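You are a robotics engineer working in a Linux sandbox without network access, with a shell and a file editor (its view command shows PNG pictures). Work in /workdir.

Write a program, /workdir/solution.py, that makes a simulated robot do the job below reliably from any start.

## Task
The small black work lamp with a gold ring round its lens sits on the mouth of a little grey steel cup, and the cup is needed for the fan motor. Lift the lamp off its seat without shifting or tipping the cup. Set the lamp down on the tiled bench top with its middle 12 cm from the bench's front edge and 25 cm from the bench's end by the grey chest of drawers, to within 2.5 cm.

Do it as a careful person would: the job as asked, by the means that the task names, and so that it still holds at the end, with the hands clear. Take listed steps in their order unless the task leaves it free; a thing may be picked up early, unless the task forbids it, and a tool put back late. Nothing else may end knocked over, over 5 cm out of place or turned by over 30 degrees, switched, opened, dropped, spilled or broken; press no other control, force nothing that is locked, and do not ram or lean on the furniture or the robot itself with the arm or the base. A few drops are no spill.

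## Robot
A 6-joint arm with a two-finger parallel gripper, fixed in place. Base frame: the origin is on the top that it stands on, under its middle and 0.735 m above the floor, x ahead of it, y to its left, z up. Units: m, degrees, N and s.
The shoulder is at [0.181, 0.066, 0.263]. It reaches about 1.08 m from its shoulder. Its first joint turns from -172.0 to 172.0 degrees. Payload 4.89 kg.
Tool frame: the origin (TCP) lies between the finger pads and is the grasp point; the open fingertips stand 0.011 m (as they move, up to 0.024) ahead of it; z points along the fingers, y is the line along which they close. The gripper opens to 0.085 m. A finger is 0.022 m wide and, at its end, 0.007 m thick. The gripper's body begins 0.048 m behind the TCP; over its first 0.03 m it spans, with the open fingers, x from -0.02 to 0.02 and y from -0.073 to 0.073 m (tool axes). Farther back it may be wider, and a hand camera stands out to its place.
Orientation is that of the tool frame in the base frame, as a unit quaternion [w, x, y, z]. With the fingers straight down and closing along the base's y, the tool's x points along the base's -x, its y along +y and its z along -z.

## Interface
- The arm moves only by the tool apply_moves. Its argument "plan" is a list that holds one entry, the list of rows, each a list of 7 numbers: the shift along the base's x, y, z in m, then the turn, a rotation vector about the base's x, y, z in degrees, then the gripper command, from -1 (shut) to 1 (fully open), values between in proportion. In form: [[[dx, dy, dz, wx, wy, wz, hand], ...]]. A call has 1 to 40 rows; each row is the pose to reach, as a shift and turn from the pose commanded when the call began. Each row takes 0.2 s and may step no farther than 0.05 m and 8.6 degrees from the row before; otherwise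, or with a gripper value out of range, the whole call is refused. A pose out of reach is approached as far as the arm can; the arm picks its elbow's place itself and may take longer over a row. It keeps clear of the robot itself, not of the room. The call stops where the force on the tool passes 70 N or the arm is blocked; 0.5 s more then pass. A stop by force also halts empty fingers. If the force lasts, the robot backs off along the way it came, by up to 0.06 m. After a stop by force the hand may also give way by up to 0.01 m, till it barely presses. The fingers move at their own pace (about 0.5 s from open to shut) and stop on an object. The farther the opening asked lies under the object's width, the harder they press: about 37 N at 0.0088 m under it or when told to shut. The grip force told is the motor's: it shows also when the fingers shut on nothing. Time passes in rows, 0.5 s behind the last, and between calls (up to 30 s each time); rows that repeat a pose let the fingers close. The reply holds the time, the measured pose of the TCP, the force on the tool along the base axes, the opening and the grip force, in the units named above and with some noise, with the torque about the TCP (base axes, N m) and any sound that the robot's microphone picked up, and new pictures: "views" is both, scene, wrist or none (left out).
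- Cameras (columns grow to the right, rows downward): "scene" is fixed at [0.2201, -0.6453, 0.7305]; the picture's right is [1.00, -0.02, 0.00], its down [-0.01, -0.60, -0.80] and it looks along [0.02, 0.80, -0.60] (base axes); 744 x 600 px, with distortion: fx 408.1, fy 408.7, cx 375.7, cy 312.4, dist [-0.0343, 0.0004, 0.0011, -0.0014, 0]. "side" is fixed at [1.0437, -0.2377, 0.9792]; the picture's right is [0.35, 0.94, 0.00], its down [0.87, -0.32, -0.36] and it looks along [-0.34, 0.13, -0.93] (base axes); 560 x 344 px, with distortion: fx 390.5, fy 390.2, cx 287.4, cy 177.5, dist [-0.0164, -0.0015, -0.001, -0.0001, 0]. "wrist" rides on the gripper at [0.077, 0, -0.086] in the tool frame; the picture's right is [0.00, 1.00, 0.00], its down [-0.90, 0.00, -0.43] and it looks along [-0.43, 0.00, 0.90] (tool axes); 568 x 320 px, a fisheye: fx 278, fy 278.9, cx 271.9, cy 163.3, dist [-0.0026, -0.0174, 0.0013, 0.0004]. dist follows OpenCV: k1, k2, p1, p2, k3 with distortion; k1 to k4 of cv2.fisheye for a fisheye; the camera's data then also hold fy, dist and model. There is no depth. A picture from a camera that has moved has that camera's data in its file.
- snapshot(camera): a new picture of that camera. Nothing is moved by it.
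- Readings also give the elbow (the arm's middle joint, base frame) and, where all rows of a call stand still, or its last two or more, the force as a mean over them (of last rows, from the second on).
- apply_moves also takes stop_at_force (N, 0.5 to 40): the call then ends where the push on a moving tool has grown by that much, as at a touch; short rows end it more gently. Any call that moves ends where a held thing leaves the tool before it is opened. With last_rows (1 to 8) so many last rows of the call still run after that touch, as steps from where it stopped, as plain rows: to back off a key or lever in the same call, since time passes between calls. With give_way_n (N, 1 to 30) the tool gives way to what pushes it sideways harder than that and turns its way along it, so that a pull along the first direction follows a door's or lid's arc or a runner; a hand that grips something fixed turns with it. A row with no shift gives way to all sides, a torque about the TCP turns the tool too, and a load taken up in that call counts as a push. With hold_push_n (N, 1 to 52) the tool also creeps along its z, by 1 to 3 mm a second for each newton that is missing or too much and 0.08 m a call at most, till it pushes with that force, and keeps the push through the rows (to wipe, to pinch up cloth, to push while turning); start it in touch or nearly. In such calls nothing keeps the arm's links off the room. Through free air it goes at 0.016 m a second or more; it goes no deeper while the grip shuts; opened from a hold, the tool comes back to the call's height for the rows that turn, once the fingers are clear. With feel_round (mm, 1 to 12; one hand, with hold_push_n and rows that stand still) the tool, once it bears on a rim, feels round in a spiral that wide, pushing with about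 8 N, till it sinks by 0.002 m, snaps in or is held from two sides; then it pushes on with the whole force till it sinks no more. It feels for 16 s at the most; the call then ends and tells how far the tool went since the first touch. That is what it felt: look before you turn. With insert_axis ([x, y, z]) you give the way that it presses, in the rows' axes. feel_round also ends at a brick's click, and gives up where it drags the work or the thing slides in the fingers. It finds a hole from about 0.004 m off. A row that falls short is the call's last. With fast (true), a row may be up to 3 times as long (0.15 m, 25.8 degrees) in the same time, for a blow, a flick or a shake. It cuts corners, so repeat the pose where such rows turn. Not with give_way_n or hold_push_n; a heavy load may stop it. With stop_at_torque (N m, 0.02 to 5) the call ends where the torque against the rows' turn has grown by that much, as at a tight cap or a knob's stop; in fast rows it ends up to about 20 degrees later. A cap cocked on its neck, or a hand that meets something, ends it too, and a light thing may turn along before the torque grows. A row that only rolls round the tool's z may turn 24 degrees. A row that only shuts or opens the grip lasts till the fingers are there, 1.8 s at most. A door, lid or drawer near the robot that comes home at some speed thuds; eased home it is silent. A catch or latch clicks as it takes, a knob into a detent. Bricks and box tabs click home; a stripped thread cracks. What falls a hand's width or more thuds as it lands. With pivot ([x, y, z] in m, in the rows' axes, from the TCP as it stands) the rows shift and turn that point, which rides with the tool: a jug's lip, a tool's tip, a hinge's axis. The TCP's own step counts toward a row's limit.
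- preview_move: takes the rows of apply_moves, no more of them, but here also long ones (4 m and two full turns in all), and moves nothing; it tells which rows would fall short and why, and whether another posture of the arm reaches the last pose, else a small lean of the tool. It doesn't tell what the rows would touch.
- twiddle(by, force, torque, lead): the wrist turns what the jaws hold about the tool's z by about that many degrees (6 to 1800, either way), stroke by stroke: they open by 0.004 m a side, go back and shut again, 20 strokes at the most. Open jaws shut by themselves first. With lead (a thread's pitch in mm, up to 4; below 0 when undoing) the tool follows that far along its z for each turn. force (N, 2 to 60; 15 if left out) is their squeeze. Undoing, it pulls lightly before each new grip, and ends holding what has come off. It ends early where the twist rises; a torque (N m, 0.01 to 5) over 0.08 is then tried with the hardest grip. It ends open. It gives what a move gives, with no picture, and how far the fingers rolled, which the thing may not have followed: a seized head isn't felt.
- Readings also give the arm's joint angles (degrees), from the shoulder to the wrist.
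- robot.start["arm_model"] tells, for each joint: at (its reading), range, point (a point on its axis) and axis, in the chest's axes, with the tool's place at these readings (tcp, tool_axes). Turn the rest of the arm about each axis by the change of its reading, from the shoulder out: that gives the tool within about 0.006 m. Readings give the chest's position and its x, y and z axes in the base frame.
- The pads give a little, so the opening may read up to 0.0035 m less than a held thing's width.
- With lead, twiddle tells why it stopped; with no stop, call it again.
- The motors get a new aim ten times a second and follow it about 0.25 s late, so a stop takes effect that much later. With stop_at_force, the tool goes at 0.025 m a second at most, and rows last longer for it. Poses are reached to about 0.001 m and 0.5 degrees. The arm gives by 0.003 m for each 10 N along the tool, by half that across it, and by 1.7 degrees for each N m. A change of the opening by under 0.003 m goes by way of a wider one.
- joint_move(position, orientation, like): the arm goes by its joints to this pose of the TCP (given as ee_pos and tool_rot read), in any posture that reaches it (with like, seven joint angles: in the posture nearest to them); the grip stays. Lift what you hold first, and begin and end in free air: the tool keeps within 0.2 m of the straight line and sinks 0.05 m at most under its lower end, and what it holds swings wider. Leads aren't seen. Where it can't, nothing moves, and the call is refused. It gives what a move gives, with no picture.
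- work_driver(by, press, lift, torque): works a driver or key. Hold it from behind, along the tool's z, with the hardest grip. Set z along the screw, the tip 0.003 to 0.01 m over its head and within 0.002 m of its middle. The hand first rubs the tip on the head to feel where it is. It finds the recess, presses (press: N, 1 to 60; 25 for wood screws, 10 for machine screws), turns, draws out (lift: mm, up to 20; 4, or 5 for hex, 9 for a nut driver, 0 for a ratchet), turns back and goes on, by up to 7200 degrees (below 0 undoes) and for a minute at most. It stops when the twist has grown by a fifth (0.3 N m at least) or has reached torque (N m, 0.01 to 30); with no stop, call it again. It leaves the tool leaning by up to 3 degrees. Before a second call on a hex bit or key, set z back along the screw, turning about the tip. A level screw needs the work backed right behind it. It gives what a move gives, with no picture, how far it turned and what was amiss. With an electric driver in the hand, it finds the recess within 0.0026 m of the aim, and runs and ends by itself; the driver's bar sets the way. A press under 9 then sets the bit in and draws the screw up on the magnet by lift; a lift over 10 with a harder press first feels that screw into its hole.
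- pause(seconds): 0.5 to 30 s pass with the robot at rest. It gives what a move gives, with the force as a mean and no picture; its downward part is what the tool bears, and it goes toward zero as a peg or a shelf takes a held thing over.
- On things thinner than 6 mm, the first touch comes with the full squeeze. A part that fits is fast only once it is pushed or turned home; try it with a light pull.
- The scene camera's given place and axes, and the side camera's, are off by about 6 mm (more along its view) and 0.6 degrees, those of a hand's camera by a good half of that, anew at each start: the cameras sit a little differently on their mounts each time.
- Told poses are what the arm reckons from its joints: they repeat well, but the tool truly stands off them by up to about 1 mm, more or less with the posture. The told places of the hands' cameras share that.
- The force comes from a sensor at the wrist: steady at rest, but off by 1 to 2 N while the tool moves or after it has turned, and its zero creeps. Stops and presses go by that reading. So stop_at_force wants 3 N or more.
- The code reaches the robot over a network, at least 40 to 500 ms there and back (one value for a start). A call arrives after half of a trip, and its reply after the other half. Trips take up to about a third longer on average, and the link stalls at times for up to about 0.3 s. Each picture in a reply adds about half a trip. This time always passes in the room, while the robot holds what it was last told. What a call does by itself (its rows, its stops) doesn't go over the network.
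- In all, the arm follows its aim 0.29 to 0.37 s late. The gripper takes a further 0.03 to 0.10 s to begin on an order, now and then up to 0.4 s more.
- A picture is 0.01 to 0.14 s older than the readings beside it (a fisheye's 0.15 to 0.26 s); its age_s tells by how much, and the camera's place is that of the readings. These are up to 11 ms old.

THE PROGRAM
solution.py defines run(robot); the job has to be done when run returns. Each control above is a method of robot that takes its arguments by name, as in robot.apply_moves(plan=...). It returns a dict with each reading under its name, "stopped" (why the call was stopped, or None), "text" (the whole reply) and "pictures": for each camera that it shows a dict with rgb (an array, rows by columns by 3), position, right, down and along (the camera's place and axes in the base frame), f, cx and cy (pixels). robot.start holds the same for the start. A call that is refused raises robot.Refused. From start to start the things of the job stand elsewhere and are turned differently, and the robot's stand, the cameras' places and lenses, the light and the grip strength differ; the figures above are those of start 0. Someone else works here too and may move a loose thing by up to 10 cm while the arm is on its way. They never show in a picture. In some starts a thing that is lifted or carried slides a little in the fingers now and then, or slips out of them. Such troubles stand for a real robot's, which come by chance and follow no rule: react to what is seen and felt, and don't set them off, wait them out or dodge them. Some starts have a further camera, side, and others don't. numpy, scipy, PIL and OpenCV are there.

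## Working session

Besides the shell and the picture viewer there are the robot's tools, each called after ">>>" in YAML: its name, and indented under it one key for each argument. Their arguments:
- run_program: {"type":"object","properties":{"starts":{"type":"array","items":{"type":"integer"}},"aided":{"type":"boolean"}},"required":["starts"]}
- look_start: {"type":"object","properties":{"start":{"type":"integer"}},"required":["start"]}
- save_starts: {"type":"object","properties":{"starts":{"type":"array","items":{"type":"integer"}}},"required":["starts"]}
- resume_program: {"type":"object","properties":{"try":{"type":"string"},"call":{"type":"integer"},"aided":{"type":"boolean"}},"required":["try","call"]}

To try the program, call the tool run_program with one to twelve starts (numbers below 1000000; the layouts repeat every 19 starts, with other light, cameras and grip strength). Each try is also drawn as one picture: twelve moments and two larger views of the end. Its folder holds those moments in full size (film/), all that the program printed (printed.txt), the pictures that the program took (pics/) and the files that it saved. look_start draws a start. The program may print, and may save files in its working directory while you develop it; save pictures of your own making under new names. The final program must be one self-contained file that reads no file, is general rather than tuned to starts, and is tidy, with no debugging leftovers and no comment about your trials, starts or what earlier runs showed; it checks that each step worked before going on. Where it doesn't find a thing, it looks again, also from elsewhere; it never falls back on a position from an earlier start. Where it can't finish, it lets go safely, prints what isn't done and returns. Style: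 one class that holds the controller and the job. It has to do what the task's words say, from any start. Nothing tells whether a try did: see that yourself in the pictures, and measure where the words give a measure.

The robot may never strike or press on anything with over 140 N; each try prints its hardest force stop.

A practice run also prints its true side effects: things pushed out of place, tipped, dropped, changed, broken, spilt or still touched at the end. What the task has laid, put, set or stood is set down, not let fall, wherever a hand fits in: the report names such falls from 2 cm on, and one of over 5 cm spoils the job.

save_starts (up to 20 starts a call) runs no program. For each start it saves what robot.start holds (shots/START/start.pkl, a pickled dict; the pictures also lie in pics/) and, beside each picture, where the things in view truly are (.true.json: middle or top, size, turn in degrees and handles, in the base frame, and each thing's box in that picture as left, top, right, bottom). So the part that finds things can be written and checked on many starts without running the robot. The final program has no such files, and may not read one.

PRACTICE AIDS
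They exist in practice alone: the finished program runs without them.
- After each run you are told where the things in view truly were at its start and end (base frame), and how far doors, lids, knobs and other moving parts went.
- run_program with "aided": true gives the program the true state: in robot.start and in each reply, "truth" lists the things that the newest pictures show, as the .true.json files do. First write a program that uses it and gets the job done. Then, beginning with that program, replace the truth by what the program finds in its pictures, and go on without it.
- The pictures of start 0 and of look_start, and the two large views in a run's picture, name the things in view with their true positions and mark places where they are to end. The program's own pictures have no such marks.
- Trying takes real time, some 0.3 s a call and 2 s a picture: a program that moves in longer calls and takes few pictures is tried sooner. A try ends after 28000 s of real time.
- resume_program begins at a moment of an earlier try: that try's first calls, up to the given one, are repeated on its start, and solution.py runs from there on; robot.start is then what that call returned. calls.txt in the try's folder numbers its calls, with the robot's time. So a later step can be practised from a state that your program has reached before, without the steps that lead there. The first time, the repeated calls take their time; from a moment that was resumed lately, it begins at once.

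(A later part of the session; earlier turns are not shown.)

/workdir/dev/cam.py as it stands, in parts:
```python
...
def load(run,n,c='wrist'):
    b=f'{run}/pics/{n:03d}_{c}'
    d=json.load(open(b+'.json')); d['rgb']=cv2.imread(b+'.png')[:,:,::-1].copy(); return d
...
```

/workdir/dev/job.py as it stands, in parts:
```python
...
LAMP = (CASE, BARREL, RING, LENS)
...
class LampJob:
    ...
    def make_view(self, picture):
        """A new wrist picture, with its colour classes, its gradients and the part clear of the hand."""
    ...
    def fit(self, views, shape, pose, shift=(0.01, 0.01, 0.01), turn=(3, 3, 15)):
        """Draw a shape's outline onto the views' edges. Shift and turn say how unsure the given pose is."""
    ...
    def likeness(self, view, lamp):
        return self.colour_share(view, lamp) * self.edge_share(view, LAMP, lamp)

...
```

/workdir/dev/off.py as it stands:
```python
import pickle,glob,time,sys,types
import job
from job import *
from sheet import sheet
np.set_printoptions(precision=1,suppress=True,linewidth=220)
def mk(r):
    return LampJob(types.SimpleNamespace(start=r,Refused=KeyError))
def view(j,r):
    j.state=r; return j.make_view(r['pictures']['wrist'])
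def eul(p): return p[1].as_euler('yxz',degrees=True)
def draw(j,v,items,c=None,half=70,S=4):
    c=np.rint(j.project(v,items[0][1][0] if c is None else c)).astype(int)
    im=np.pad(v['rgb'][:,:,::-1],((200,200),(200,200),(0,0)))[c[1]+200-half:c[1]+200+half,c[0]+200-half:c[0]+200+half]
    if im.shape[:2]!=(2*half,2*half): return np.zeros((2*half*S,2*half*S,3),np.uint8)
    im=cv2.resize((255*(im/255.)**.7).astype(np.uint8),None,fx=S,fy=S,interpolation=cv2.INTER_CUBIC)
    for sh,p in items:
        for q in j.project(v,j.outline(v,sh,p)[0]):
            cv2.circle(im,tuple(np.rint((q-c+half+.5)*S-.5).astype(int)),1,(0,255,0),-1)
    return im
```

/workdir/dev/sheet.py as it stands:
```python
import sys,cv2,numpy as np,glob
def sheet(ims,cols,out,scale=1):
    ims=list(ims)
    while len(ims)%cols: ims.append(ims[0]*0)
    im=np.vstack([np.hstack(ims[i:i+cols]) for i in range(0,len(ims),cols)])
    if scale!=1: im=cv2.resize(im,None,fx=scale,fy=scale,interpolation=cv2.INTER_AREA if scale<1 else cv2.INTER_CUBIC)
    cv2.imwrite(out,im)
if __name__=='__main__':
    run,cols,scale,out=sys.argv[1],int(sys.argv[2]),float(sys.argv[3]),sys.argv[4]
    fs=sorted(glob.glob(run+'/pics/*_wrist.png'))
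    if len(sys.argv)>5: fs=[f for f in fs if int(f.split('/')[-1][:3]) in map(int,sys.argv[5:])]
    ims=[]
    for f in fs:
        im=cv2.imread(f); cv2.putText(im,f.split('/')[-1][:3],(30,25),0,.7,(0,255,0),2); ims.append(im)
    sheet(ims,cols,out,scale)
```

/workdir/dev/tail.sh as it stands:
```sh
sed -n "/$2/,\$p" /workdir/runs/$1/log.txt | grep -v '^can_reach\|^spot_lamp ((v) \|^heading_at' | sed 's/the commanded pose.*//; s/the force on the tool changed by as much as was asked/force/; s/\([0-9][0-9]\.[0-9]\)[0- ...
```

View /workdir/runs/022_start1006/film.png

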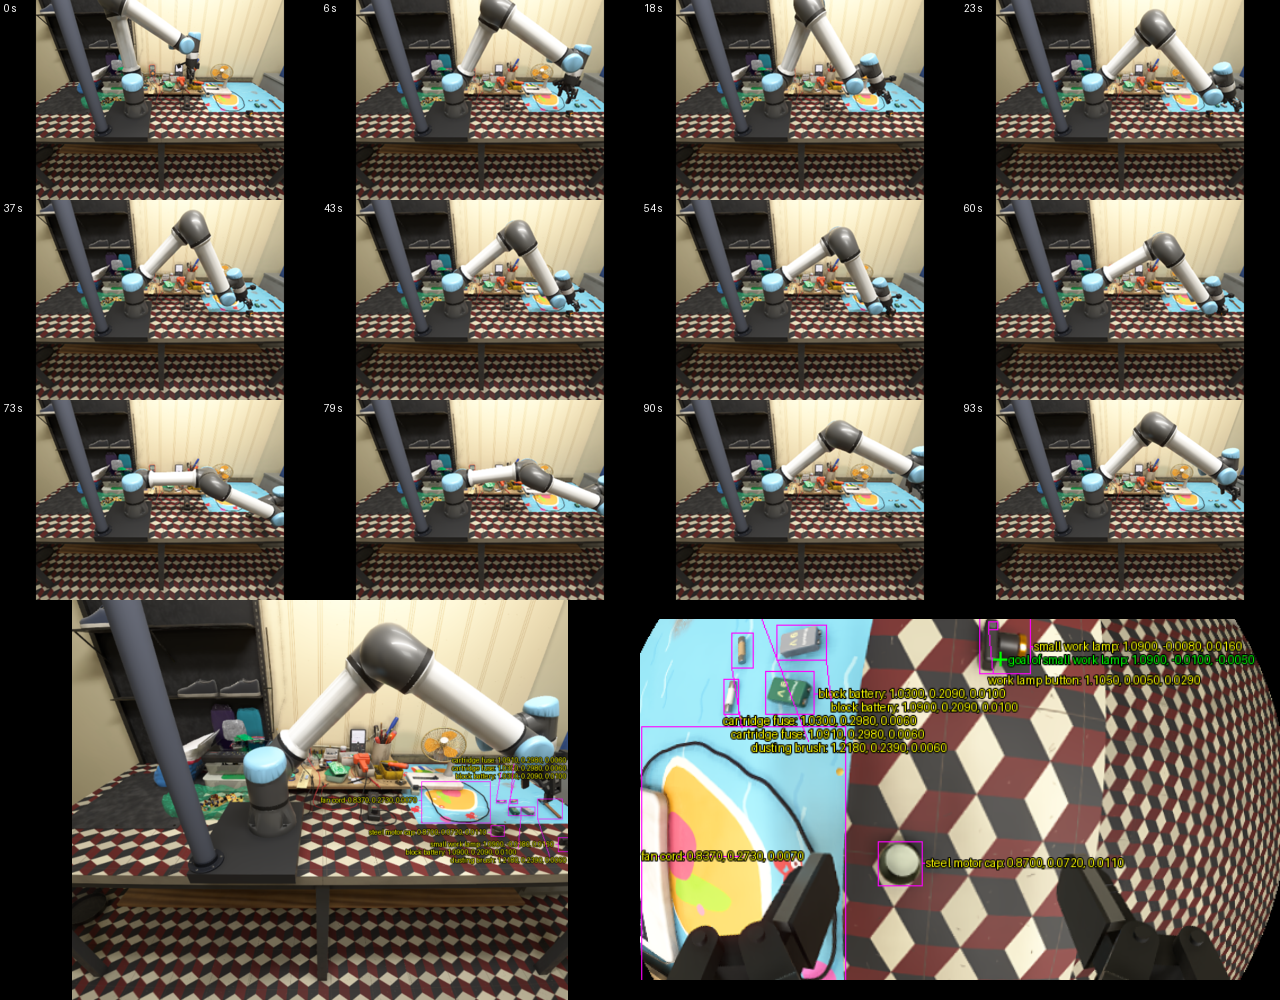

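>>> run_program:
  starts: [1010,1011,1012,1013,1014,1015,1016,1017,1018,1019]

```text
start 1010: the program ran to its end; ended at 101 s after 67 calls; force stops 0; side effects: none; picture: runs/023_start1010/film.png
truly, at the start (base frame, m): small work lamp middle [0.689, -0.006, 0.038], turned 0.0 degrees; tiled bench top top [0.35, 0.0, 0.0], turned 0.0 degrees
truly, at the end (base frame, m): small work lamp middle [1.089, -0.009, 0.016], turned 0.0 degrees; tiled bench top top [0.35, 0.0, 0.0], turned 0.0 degrees; steel motor cap middle [0.689, 0.0, 0.011], turned 0.0 degrees; work lamp button middle [1.104, 0.005, 0.029], slid to -0.0 (shut 0.0, open 0.002); fan cord middle [0.837, 0.273, 0.007]; block battery middle [1.03, 0.209, 0.01], turned 170.0 degrees; block battery middle [1.09, 0.209, 0.01], turned -170.0 degrees; cartridge fuse middle [1.03, 0.298, 0.006], turned 0.0 degrees; fan plug middle [0.655, 0.372, 0.034], turned -10.0 degrees
truly, parts that move: power strip switch turns from -12 (shut) to 12 (open) degrees: 12 at the start, 12 to 12 on the way, 12 at the end; work lamp button slides from 0 (shut) to 2 (open) mm: -0 at the start, -0 to -0 on the way, -0 at the end
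The lamp is set down on the bench, 1 mm from its place.
The cup stands where it stood.

start 1011: the program ran to its end; ended at 79 s after 63 calls; force stops 0; side effects: none; picture: runs/023_start1011/film.png
truly, at the start (base frame, m): small work lamp middle [0.87, -0.058, 0.038], turned 0.0 degrees; tiled bench top top [0.35, 0.0, 0.0], turned 0.0 degrees; soldering gun plug middle [0.424, 0.168, 0.039], turned -9.0 degrees; power strip switch middle [0.43, 0.2, 0.03], turned to 12.0 degrees (shut -12.0, open 12.0); soldering gun cord middle [0.421, 0.229, 0.023]
truly, at the end (base frame, m): small work lamp middle [1.09, -0.01, 0.016], turned 1.0 degrees; tiled bench top top [0.35, 0.0, 0.0], turned 0.0 degrees; steel motor cap middle [0.87, -0.052, 0.011], turned 0.0 degrees; work lamp button middle [1.104, 0.004, 0.029], slid to -0.0 (shut 0.0, open 0.002); block battery middle [1.03, 0.209, 0.01], turned 170.0 degrees; block battery middle [1.09, 0.209, 0.01], turned -170.0 degrees; fan cord middle [0.837, 0.273, 0.007]; cartridge fuse middle [1.03, 0.298, 0.006], turned 0.0 degrees; cartridge fuse middle [1.091, 0.298, 0.006], turned 20.0 degrees
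truly, parts that move: power strip switch turns from -12 (shut) to 12 (open) degrees: 12 at the start, 12 to 12 on the way, 12 at the end; work lamp button slides from 0 (shut) to 2 (open) mm: -0 at the start, -0 to -0 on the way, -0 at the end
The lamp is set down on the bench, 1 mm from its place.
The cup stands where it stood.

start 1012: the program ran to its end; ended at 80 s after 65 calls; force stops 0; side effects: none; picture: runs/023_start1012/film.png
truly, at the start (base frame, m): small work lamp middle [0.814, -0.006, 0.038], turned 0.0 degrees; tiled bench top top [0.35, 0.0, 0.0], turned 0.0 degrees; soldering gun plug middle [0.424, 0.168, 0.039], turned -9.0 degrees; power strip switch middle [0.43, 0.2, 0.03], turned to 12.0 degrees (shut -12.0, open 12.0)
truly, at the end (base frame, m): small work lamp middle [1.09, -0.011, 0.016], turned 0.0 degrees; tiled bench top top [0.35, 0.0, 0.0], turned 0.0 degrees; steel motor cap middle [0.814, 0.0, 0.011], turned 0.0 degrees; work lamp button middle [1.105, 0.003, 0.029], slid to -0.0 (shut 0.0, open 0.002); block battery middle [1.03, 0.209, 0.01], turned 170.0 degrees; fan cord middle [0.837, 0.273, 0.007]; block battery middle [1.09, 0.209, 0.01], turned -170.0 degrees; cartridge fuse middle [1.03, 0.298, 0.006], turned 0.0 degrees; cartridge fuse middle [1.091, 0.298, 0.006], turned 20.0 degrees
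truly, parts that move: power strip switch turns from -12 (shut) to 12 (open) degrees: 12 at the start, 12 to 12 on the way, 12 at the end; work lamp button slides from 0 (shut) to 2 (open) mm: -0 at the start, -0 to -0 on the way, -0 at the end
The lamp is set down on the bench, 0 mm from its place.
The cup stands where it stood.

start 1013: the program ran to its end; ended at 84 s after 67 calls; force stops 0; side effects: none; picture: runs/023_start1013/film.png
truly, at the start (base frame, m): small work lamp middle [0.977, -0.006, 0.038], turned 0.0 degrees; tiled bench top top [0.35, 0.0, 0.0], turned 0.0 degrees; soldering gun plug middle [0.424, 0.168, 0.039], turned -9.0 degrees; power strip switch middle [0.43, 0.2, 0.03], turned to 12.0 degrees (shut -12.0, open 12.0); soldering gun cord middle [0.421, 0.229, 0.023]; power strip middle [0.437, 0.247, 0.014], turned -9.0 degrees
truly, at the end (base frame, m): small work lamp middle [1.092, -0.009, 0.016], turned 0.0 degrees; tiled bench top top [0.35, 0.0, 0.0], turned 0.0 degrees; steel motor cap middle [0.977, 0.0, 0.011], turned 0.0 degrees; block battery middle [1.03, 0.209, 0.01], turned 170.0 degrees; block battery middle [1.09, 0.209, 0.01], turned -170.0 degrees; fan cord middle [0.837, 0.273, 0.007]; cartridge fuse middle [1.03, 0.298, 0.006], turned 0.0 degrees; cartridge fuse middle [1.091, 0.298, 0.006], turned 20.0 degrees; dusting brush middle [1.218, 0.239, 0.006], turned 80.0 degrees
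truly, parts that move: power strip switch turns from -12 (shut) to 12 (open) degrees: 12 at the start, 12 to 12 on the way, 12 at the end; work lamp button slides from 0 (shut) to 2 (open) mm: -0 at the start, -0 to -0 on the way, -0 at the end
The lamp is set down on the bench, 0 mm from its place.
The cup stands where it stood.

start 1014: the program ran to its end; ended at 106 s after 90 calls; force stops 0; side effects: none; picture: runs/023_start1014/film.png
truly, at the start (base frame, m): small work lamp middle [0.92, -0.006, 0.038], turned 0.0 degrees; tiled bench top top [0.35, 0.0, 0.0], turned 0.0 degrees; soldering gun plug middle [0.424, 0.168, 0.039], turned -9.0 degrees; power strip switch middle [0.43, 0.2, 0.03], turned to 12.0 degrees (shut -12.0, open 12.0); soldering gun cord middle [0.421, 0.229, 0.023]; power strip middle [0.437, 0.247, 0.014], turned -9.0 degrees; thermostat middle [0.586, 0.39, 0.055], turned 35.0 degrees; steel cap middle [0.577, 0.341, 0.008], turned 0.0 degrees; steel wire middle [0.5, 0.397, 0.047], turned 0.0 degrees; red analogue probe middle [0.466, 0.381, 0.049], turned -71.0 degrees; fan plug middle [0.655, 0.372, 0.034], turned -10.0 degrees; brass fitting middle [0.547, 0.443, 0.063], turned 23.0 degrees; screw middle [0.495, 0.445, 0.062], turned -28.0 degrees; socket block middle [0.655, 0.372, 0.012], turned -10.0 degrees; screw middle [0.488, 0.452, 0.064], turned -130.0 degrees; screw middle [0.486, 0.449, 0.058], turned 89.0 degrees
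truly, at the end (base frame, m): small work lamp middle [1.092, -0.01, 0.016], turned 2.0 degrees; tiled bench top top [0.35, 0.0, 0.0], turned 0.0 degrees; steel motor cap middle [0.92, 0.0, 0.011], turned 0.0 degrees; work lamp button middle [1.106, 0.004, 0.029], slid to -0.0 (shut 0.0, open 0.002); block battery middle [1.03, 0.209, 0.01], turned 170.0 degrees; block battery middle [1.09, 0.209, 0.01], turned -170.0 degrees; fan cord middle [0.837, 0.273, 0.007]; cartridge fuse middle [1.03, 0.298, 0.006], turned 0.0 degrees; cartridge fuse middle [1.091, 0.298, 0.006], turned 20.0 degrees; dusting brush middle [1.218, 0.239, 0.006], turned 80.0 degrees
truly, parts that move: power strip switch turns from -12 (shut) to 12 (open) degrees: 12 at the start, 12 to 12 on the way, 12 at the end; work lamp button slides from 0 (shut) to 2 (open) mm: -0 at the start, -0 to -0 on the way, -0 at the end
The lamp is set down on the bench, 1 mm from its place.
The cup stands where it stood.

start 1015: the program ran to its end; ended at 69 s after 61 calls; force stops 0; side effects: none; picture: runs/023_start1015/film.png
truly, at the start (base frame, m): small work lamp middle [0.965, -0.006, 0.038], turned 0.0 degrees; tiled bench top top [0.35, 0.0, 0.0], turned 0.0 degrees; soldering gun plug middle [0.424, 0.168, 0.039], turned -9.0 degrees; power strip switch middle [0.43, 0.2, 0.03], turned to 12.0 degrees (shut -12.0, open 12.0); soldering gun cord middle [0.421, 0.229, 0.023]; power strip middle [0.437, 0.247, 0.014], turned -9.0 degrees
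truly, at the end (base frame, m): small work lamp middle [1.089, -0.011, 0.016], turned 0.0 degrees; tiled bench top top [0.35, 0.0, 0.0], turned 0.0 degrees; steel motor cap middle [0.965, 0.0, 0.011], turned 0.0 degrees; block battery middle [1.03, 0.209, 0.01], turned 170.0 degrees; block battery middle [1.09, 0.209, 0.01], turned -170.0 degrees; fan cord middle [0.837, 0.273, 0.007]; cartridge fuse middle [1.03, 0.298, 0.006], turned 0.0 degrees; cartridge fuse middle [1.091, 0.298, 0.006], turned 20.0 degrees; dusting brush middle [1.218, 0.239, 0.006], turned 80.0 degrees
truly, parts that move: power strip switch turns from -12 (shut) to 12 (open) degrees: 12 at the start, 12 to 12 on the way, 12 at the end; work lamp button slides from 0 (shut) to 2 (open) mm: -0 at the start, -0 to -0 on the way, -0 at the end
The lamp is set down on the bench, 0 mm from its place.
The cup stands where it stood.

start 1016: the program ran to its end; ended at 74 s after 61 calls; force stops 0; side effects: none; picture: runs/023_start1016/film.png
truly, at the start (base frame, m): small work lamp middle [1.015, -0.006, 0.038], turned 0.0 degrees; tiled bench top top [0.35, 0.0, 0.0], turned 0.0 degrees
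truly, at the end (base frame, m): small work lamp middle [1.09, -0.01, 0.016], turned 1.0 degrees; tiled bench top top [0.35, 0.0, 0.0], turned 0.0 degrees; steel motor cap middle [1.015, 0.0, 0.011], turned 0.0 degrees; work lamp button middle [1.105, 0.003, 0.029], slid to -0.0 (shut 0.0, open 0.002); block battery middle [1.03, 0.209, 0.01], turned 170.0 degrees; block battery middle [1.09, 0.209, 0.01], turned -170.0 degrees; fan cord middle [0.837, 0.273, 0.007]; cartridge fuse middle [1.03, 0.298, 0.006], turned 0.0 degrees; cartridge fuse middle [1.091, 0.298, 0.006], turned 20.0 degrees; dusting brush middle [1.218, 0.239, 0.006], turned 80.0 degrees
truly, parts that move: power strip switch turns from -12 (shut) to 12 (open) degrees: 12 at the start, 12 to 12 on the way, 12 at the end; work lamp button slides from 0 (shut) to 2 (open) mm: -0 at the start, -0 to -0 on the way, -0 at the end
The lamp is set down on the bench, 1 mm from its place.
The cup stands where it stood.

start 1017: the program ran to its end; ended at 94 s after 61 calls; force stops 0; side effects: none; picture: runs/023_start1017/film.png
truly, at the start (base frame, m): small work lamp middle [0.843, -0.006, 0.038], turned 0.0 degrees; tiled bench top top [0.25, 0.0, 0.0], turned 0.0 degrees; soldering gun plug middle [0.324, 0.168, 0.039], turned -9.0 degrees; power strip switch middle [0.33, 0.2, 0.03], turned to 12.0 degrees (shut -12.0, open 12.0); soldering gun cord middle [0.321, 0.229, 0.023]; power strip middle [0.337, 0.247, 0.014], turned -9.0 degrees
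truly, at the end (base frame, m): small work lamp middle [0.99, -0.008, 0.016], turned 0.0 degrees; tiled bench top top [0.25, 0.0, 0.0], turned 0.0 degrees; steel motor cap middle [0.843, 0.0, 0.011], turned 0.0 degrees; work lamp button middle [1.005, 0.005, 0.029], slid to -0.0 (shut 0.0, open 0.002); block battery middle [0.93, 0.209, 0.01], turned 170.0 degrees; block battery middle [0.99, 0.209, 0.01], turned -170.0 degrees; fan cord middle [0.737, 0.273, 0.007]; cartridge fuse middle [0.93, 0.298, 0.006], turned 0.0 degrees; cartridge fuse middle [0.991, 0.298, 0.006], turned 20.0 degrees; dusting brush middle [1.118, 0.239, 0.006], turned 80.0 degrees
truly, parts that move: power strip switch turns from -12 (shut) to 12 (open) degrees: 12 at the start, 12 to 12 on the way, 12 at the end; work lamp button slides from 0 (shut) to 2 (open) mm: -0 at the start, -0 to -0 on the way, -0 at the end
The lamp is set down on the bench, 1 mm from its place.
The cup stands where it stood.

start 1018: the program ran to its end; ended at 88 s after 65 calls; force stops 0; side effects: none; picture: runs/023_start1018/film.png
truly, at the start (base frame, m): small work lamp middle [0.762, -0.006, 0.038], turned 0.0 degrees; tiled bench top top [0.35, 0.0, 0.0], turned 0.0 degrees; red analogue probe middle [0.466, 0.381, 0.049], turned -71.0 degrees; steel wire middle [0.5, 0.397, 0.047], turned 0.0 degrees; soldering gun trigger middle [0.397, 0.488, 0.1], slid to -0.0 (shut 0.0, open 0.004); black analogue probe middle [0.371, 0.403, 0.049], turned -148.0 degrees; power strip switch middle [0.43, 0.2, 0.03], turned to 12.0 degrees (shut -12.0, open 12.0); soldering gun cord middle [0.421, 0.229, 0.023]; paper scrap middle [0.381, 0.416, 0.045], its own corners [[0.368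, 0.381, 0.045], [0.411, 0.394, 0.045], [0.394, 0.452, 0.045], [0.351, 0.439, 0.045]], 100% lying open; soldering gun plug middle [0.424, 0.168, 0.039], turned -9.0 degrees; power strip middle [0.437, 0.247, 0.014], turned -9.0 degrees; brass fitting middle [0.547, 0.443, 0.063], turned 23.0 degrees; soldering gun middle [0.391, 0.497, 0.106], turned 2.0 degrees; thermostat middle [0.586, 0.39, 0.055], turned 35.0 degrees; stout screwdriver middle [0.568, 0.488, 0.099], turned 50.0 degrees; white connector middle [0.35, 0.43, 0.051], turned 0.0 degrees
truly, at the end (base frame, m): small work lamp middle [1.091, -0.009, 0.016], turned -1.0 degrees; tiled bench top top [0.35, 0.0, 0.0], turned 0.0 degrees; steel motor cap middle [0.762, 0.0, 0.011], turned 0.0 degrees; work lamp button middle [1.106, 0.005, 0.029], slid to -0.0 (shut 0.0, open 0.002); fan cord middle [0.837, 0.273, 0.007]; block battery middle [1.03, 0.209, 0.01], turned 170.0 degrees; block battery middle [1.09, 0.209, 0.01], turned -170.0 degrees; cartridge fuse middle [1.03, 0.298, 0.006], turned 0.0 degrees; cartridge fuse middle [1.091, 0.298, 0.006], turned 20.0 degrees
truly, parts that move: soldering gun trigger slides from 0 (shut) to 4 (open) mm: -0 at the start, -0 to -0 on the way, -0 at the end; power strip switch turns from -12 (shut) to 12 (open) degrees: 12 at the start, 12 to 12 on the way, 12 at the end; work lamp button slides from 0 (shut) to 2 (open) mm: -0 at the start, -0 to -0 on the way, -0 at the end
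The lamp is set down on the bench, 1 mm from its place.
The cup stands where it stood.

start 1019: the program ran to its end; ended at 69 s after 59 calls; force stops 0; side effects: none; picture: runs/023_start1019/film.png
truly, at the start (base frame, m): small work lamp middle [1.023, -0.006, 0.038], turned 0.0 degrees; tiled bench top top [0.35, 0.0, 0.0], turned 0.0 degrees; red analogue probe middle [0.466, 0.381, 0.049], turned -71.0 degrees; black analogue probe middle [0.371, 0.403, 0.049], turned -148.0 degrees; soldering gun trigger middle [0.397, 0.488, 0.1], slid to -0.0 (shut 0.0, open 0.004); steel wire middle [0.5, 0.397, 0.047], turned 0.0 degrees; screw middle [0.488, 0.452, 0.064], turned -130.0 degrees; screw middle [0.495, 0.445, 0.062], turned -28.0 degrees; paper scrap middle [0.381, 0.416, 0.045], its own corners [[0.368, 0.381, 0.045], [0.411, 0.394, 0.045], [0.394, 0.452, 0.045], [0.351, 0.439, 0.045]], 100% lying open; screw middle [0.494, 0.447, 0.057], turned -91.0 degrees; screw middle [0.504, 0.447, 0.058], turned -90.0 degrees; screw middle [0.493, 0.464, 0.06], turned -59.0 degrees; screw middle [0.501, 0.463, 0.063], turned 74.0 degrees; white connector middle [0.35, 0.43, 0.051], turned 0.0 degrees; screw middle [0.457, 0.481, 0.051], turned 6.0 degrees; soldering gun middle [0.391, 0.497, 0.106], turned 2.0 degrees
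truly, at the end (base frame, m): small work lamp middle [1.089, -0.011, 0.016], turned 0.0 degrees; tiled bench top top [0.35, 0.0, 0.0], turned 0.0 degrees; steel motor cap middle [1.023, 0.0, 0.011], turned 0.0 degrees; work lamp button middle [1.104, 0.003, 0.029], slid to -0.0 (shut 0.0, open 0.002); block battery middle [1.03, 0.209, 0.01], turned 170.0 degrees; block battery middle [1.09, 0.209, 0.01], turned -170.0 degrees; cartridge fuse middle [1.03, 0.298, 0.006], turned 0.0 degrees; fan cord middle [0.837, 0.273, 0.007]; cartridge fuse middle [1.091, 0.298, 0.006], turned 20.0 degrees; dusting brush middle [1.218, 0.239, 0.006], turned 80.0 degrees
truly, parts that move: soldering gun trigger slides from 0 (shut) to 4 (open) mm: -0 at the start, -0 to -0 on the way, -0 at the end; power strip switch turns from -12 (shut) to 12 (open) degrees: 12 at the start, 12 to 12 on the way, 12 at the end; work lamp button slides from 0 (shut) to 2 (open) mm: -0 at the start, -0 to -0 on the way, -0 at the end
The lamp is set down on the bench, 1 mm from its place.
The cup stands where it stood.
```

```bash
cd /workdir/dev && md5sum ../solution.py job.py; grep -l 'left the tool\|thud' ../runs/02[23]_*/calls.txt; sed -n '36,62p' ../runs/023_start1014/calls.txt | cut -c1-110
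python3 - <<'EOF'
import cv2,glob,json
from sheet import sheet
fs=sorted(glob.glob('/workdir/runs/023_start1014/pics/*wrist.png'))[10:22]
ims=[]
for f in fs:
    im=cv2.imread(f)[100:320,162:382].copy(); p=json.load(open(f[:-3]+'json'))['position']
    cv2.putText(im,f.split('/')[-1][:3]+' x%.3f z%.3f'%(p[0],p[2]),(3,16),0,.5,(0,255,0),2); ims.append(im)
sheet(ims,6,'/workdir/dev/s1014.png')
EOF
```

```text
d326c51ef384928de2d3cc8d681a52c3  ../solution.py
d326c51ef384928de2d3cc8d681a52c3  job.py
36 39.8 s apply_moves
37 42.5 s apply_moves
38 42.6 s preview_move
39 44.7 s apply_moves
40 44.8 s snapshot
41 46.8 s apply_moves
42 46.9 s snapshot
43 53.4 s apply_moves
44 56.3 s apply_moves
45 58.6 s apply_moves
46 60.7 s apply_moves
47 60.8 s snapshot
48 61.2 s preview_move
49 62.7 s apply_moves
50 62.8 s snapshot
51 63.0 s preview_move
52 64.5 s apply_moves
53 64.6 s snapshot
54 65.6 s preview_move
55 67.5 s apply_moves
56 67.6 s snapshot
57 67.8 s preview_move
58 69.3 s apply_moves
59 69.4 s snapshot
60 70.0 s preview_move
61 70.1 s preview_move
62 71.6 s apply_moves
```

View /workdir/dev/s1014.png

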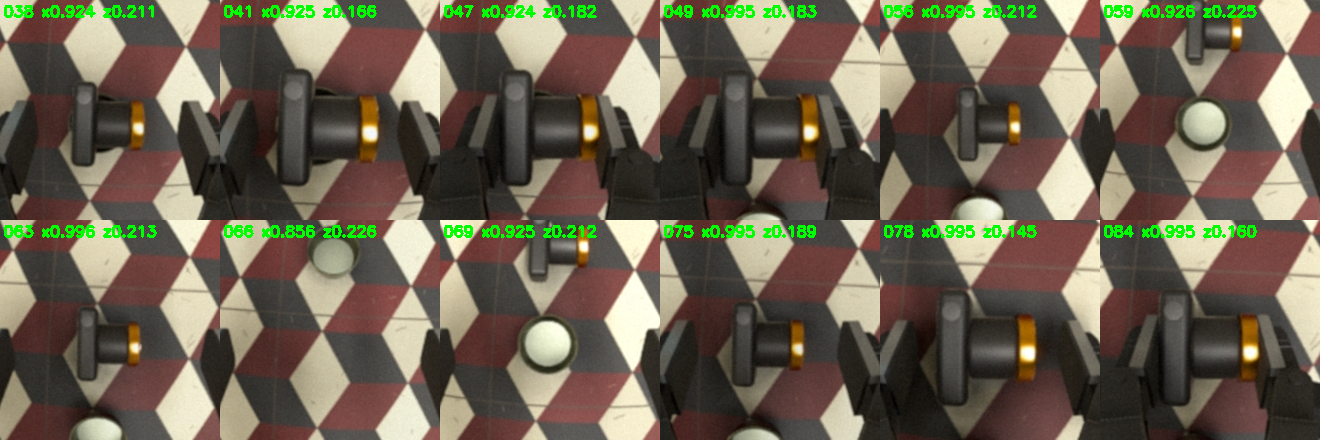

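```bash
cd /workdir/dev && python3 - <<'EOF'
from off import *
import json
j=mk({})
for n,z,w in ((41,.0375,.065),(47,.053,.041),(49,.053,.041),(78,.0155,.065),(84,.031,.041)):
    f=f'../runs/023_start1014/pics/{n:03d}_wrist.png'; p=json.load(open(f[:-3]+'json')); p['rgb']=cv2.imread(f)[:,:,::-1]; p['position']=np.array(p['position'])
    A=np.array([p['right'],p['down'],p['along']]); C=np.array([[0,1,0],[-.902,0,-.431],[-.431,0,.902]]); R=Rotation.from_matrix(A.T@C)
    tcp=p['position']-R.apply([.077,0,-.086]); j.state=dict(gripper_width=w,ee_pos=tcp,tool_rot=np.roll(R.as_quat(),1)); v=j.make_view(p)
    m=np.r_[tcp[:2]+[.0055,0],z]
    fits=[j.fit([v],LAMP,(m+s,Rotation.identity()),turn=(3,3,3)) for s in [(0,0,0),(0,0,-.01),*R.apply([(0,0,.005),(0,0,.012)])]]
    print(n,[(((q[0]-tcp)*1000).round(1).tolist(),round(float(j.likeness(v,q)),2)) for q in fits])
EOF
```

```text
41 [([5.5, 1.3, -13.1], 0.8), ([5.5, 1.2, -13.4], 0.79), ([5.5, 1.2, -13.3], 0.79), ([9.0, 0.9, -18.5], 0.57)]
47 [([6.0, 1.4, -9.8], 0.82), ([6.0, 1.3, -9.9], 0.83), ([6.0, 1.3, -9.8], 0.82), ([10.5, 1.1, -23.6], 0.45)]
49 [([5.4, 1.4, -12.7], 0.82), ([5.2, 1.2, -14.8], 0.8), ([5.4, 1.4, -12.5], 0.84), ([13.7, 1.0, -15.7], 0.39)]
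78 [([5.1, 2.0, -16.3], 0.79), ([5.0, 1.6, -16.6], 0.78), ([5.0, 1.6, -16.4], 0.78), ([12.7, 1.9, -18.4], 0.42)]
84 [([5.7, 1.6, -10.8], 0.85), ([5.7, 1.6, -11.1], 0.85), ([5.7, 1.6, -10.7], 0.84), ([13.5, 2.6, -9.3], 0.39)]
```

```bash
cd /workdir/dev && cp job.py final_v2.py && cat job.py wrap.py > ../solution.py
```

```text
(no output)
```

>>> run_program:
  starts: [1014]
  aided: true

```text
start 1014: the program ran to its end; ended at 72 s after 63 calls; force stops 0; side effects: none; picture: runs/024_start1014/film.png
truly, at the start (base frame, m): small work lamp middle [0.92, -0.006, 0.038], turned 0.0 degrees; tiled bench top top [0.35, 0.0, 0.0], turned 0.0 degrees; soldering gun plug middle [0.424, 0.168, 0.039], turned -9.0 degrees; power strip switch middle [0.43, 0.2, 0.03], turned to 12.0 degrees (shut -12.0, open 12.0); soldering gun cord middle [0.421, 0.229, 0.023]; power strip middle [0.437, 0.247, 0.014], turned -9.0 degrees; thermostat middle [0.586, 0.39, 0.055], turned 35.0 degrees; steel cap middle [0.577, 0.341, 0.008], turned 0.0 degrees; steel wire middle [0.5, 0.397, 0.047], turned 0.0 degrees; red analogue probe middle [0.466, 0.381, 0.049], turned -71.0 degrees; fan plug middle [0.655, 0.372, 0.034], turned -10.0 degrees; brass fitting middle [0.547, 0.443, 0.063], turned 23.0 degrees; screw middle [0.495, 0.445, 0.062], turned -28.0 degrees; socket block middle [0.655, 0.372, 0.012], turned -10.0 degrees; screw middle [0.488, 0.452, 0.064], turned -130.0 degrees; screw middle [0.486, 0.449, 0.058], turned 89.0 degrees
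truly, at the end (base frame, m): small work lamp middle [1.09, -0.009, 0.016], turned 0.0 degrees; tiled bench top top [0.35, 0.0, 0.0], turned 0.0 degrees; steel motor cap middle [0.92, 0.0, 0.011], turned 0.0 degrees; work lamp button middle [1.105, 0.004, 0.029], slid to -0.0 (shut 0.0, open 0.002); block battery middle [1.03, 0.209, 0.01], turned 170.0 degrees; block battery middle [1.09, 0.209, 0.01], turned -170.0 degrees; fan cord middle [0.837, 0.273, 0.007]; cartridge fuse middle [1.03, 0.298, 0.006], turned 0.0 degrees; cartridge fuse middle [1.091, 0.298, 0.006], turned 20.0 degrees; dusting brush middle [1.218, 0.239, 0.006], turned 80.0 degrees
truly, parts that move: power strip switch turns from -12 (shut) to 12 (open) degrees: 12 at the start, 12 to 12 on the way, 12 at the end; work lamp button slides from 0 (shut) to 2 (open) mm: -0 at the start, -0 to -0 on the way, -0 at the end
The lamp is set down on the bench, 1 mm from its place.
The cup stands where it stood.
```

```bash
cd /workdir/dev && cp job.py ../solution.py && md5sum ../solution.py && bash tail.sh 024_start1014 'choose_grasp' 17
```

```text
d326c51ef384928de2d3cc8d681a52c3  ../solution.py
choose_grasp (([0.9192,-0.0064,0.036] R[2.0,2.0,1.0]) 36) -> ([0.9136,-0.0065,0.0503,0.9462,36.0] 0.0410 0.0650) 
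move True t=32.8 at [0.9142,-0.0059,0.096,1.0874,35.8] w=0.0852 f=[-0.76,8.88,-9.79]  []
set_opening (0.0650) -> None t=35.3 at [0.9142,-0.0059,0.0958,1.0867,35.7] w=0.0656 f=[-1.24,9.06,-9.88]  []
see_again ([0.9189,-0.0064,0.0358] R[2.0,2.0,1.0]) 0.74
move True t=38.6 at [0.9138,-0.0073,0.0502,1.1603,36.3] w=0.0656 f=[0.75,0.38,0.46]  []
see_again ([0.9194,-0.0073,0.0348] R[2.0,2.0,-0.0]) 0.78
move True t=40.1 at [0.9138,-0.0073,0.0503,0.5806,35.8] w=0.0656 f=[0.83,0.3,0.28]  []
set_opening (0.0300) -> None t=42.8 at [0.9138,-0.0073,0.0503,0.6159,35.8] w=0.0408 f=[0.74,-0.08,0.35]  []
pick_up (([0.9192,-0.0064,0.036] R[2.0,2.0,1.0]) 36) -> True 
way_to ([1.0895,-0.0105] ([0.9194,-0.0073,0.0348] R[2.0,2.0,-0.0])) -> (([0.9194,-0.0073] 0.0370) ([0.9897,-0.0041] 0.0370) ([0.9897,-0.0041] 0.0150) ([1.0396,-0.0073] 0.
move True t=45.0 at [0.9139,-0.0071,0.0685,0.5806,35.8] w=0.0408 f=[0.73,-0.05,-1.06]  []
see_in_hand () -> ([0.92,-0.0075,0.0552] R[2.0,2.0,-0.0]) 0.76[-0.0029,0.0004,0.0144]
move True t=47.1 at [0.9828,-0.0039,0.0669,0.5806,35.8] w=0.0408 f=[1.19,0.0,-0.12]  []
see_in_hand () -> ([0.9888,-0.0047,0.0505] R[2.0,2.0,-0.0]) 0.77[-0.0048,0.0009,0.0168]
move True t=49.5 at [0.9842,-0.003,0.0472,1.0844,35.8] w=0.0408 f=[-0.01,0.19,-1.0]  []
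see_in_hand () -> ([0.9904,-0.0037,0.0337] R[2.0,3.0,0.0]) 0.73[-0.0029,0.0009,0.0146]
move True t=51.5 at [1.0333,-0.007,0.0451,0.5806,35.8] w=0.0408 f=[0.11,0.22,-1.26]  []
```

```bash
cd /workdir/dev && grep '^move' ../runs/024_start1014/log.txt | head -10 | sed 's/.*-> //' | cut -c1-110; python3 - <<'EOF'
import glob,re,numpy as np
out=[]
for f in sorted(glob.glob('/workdir/runs/0[12]*/log.txt')):
    F=[eval(m) for m in re.findall(r' f=(\[.*?\])',open(f).read())][:9]
    n=np.linalg.norm(F,axis=1); out.append((round(float(n.max()),1),round(float(n[0]),1),round(float(np.ptp(F,axis=0).max()),1),f.split('/')[3]))
print(len(out),sorted(out)[::-1][:10], 'median',np.median([o[0] for o in out]))
EOF
```

```text
True t=2.4 at [0.6599, -0.0, 0.1999, 180.0, 0.0] w=0.0852 f=[0.49, -0.02, 0.13]  []
True t=4.2 at [0.7202, -0.0, 0.2004, 180.0, 0.0] w=0.0852 f=[0.3, 0.46, 0.34]  []
True t=9.4 at [0.7202, -0.0002, 0.1994, 89.8946, 18.059] w=0.0852 f=[0.48, 6.55, -6.85]  []
True t=14.8 at [0.7194, 0.0003, 0.2006, 3.2615, 35.8919] w=0.0852 f=[-0.64, 9.13, -9.61]  []
True t=16.1 at [0.7205, -0.02, 0.1994, 2.7903, 35.8926] w=0.0852 f=[-1.0, 8.81, -10.07]  []
True t=18.5 at [0.8798, -0.0403, 0.1701, 3.0448, 36.147] w=0.0852 f=[-0.06, 8.69, -9.55]  []
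True t=21.1 at [1.0397, 0.0307, 0.2704, 4.9982, 44.8072] w=0.0852 f=[-0.49, 8.57, -9.64]  []
True t=23.2 at [1.0697, -0.0807, 0.2101, 0.2376, 45.1339] w=0.0852 f=[-1.22, 8.16, -9.76]  []
True t=28.8 at [0.8469, -0.0032, 0.1097, 2.6104, 36.2505] w=0.0852 f=[-1.65, 8.82, -9.61]  []
True t=30.6 at [0.9165, -0.0045, 0.0969, 2.5026, 35.7801] w=0.0852 f=[-0.06, 9.05, -9.7]  []
55 [(13.4, 0.5, 10.4, '024_start1014'), (10.6, 0.4, 8.6, '020_start406'), (9.8, 0.4, 9.3, '021_start37'), (9.7, 0.4, 9.3, '019_start37'), (9.7, 0.4, 9.3, '018_start37'), (9.5, 0.6, 7.6, '010_start116'), (9.2, 0.9, 6.4, '017_start314'), (9.0, 0.8, 5.9, '020_start410'), (8.8, 0.6, 7.8, '010_start108'), (7.4, 0.4, 6.5, '019_start101')] median 5.0
```

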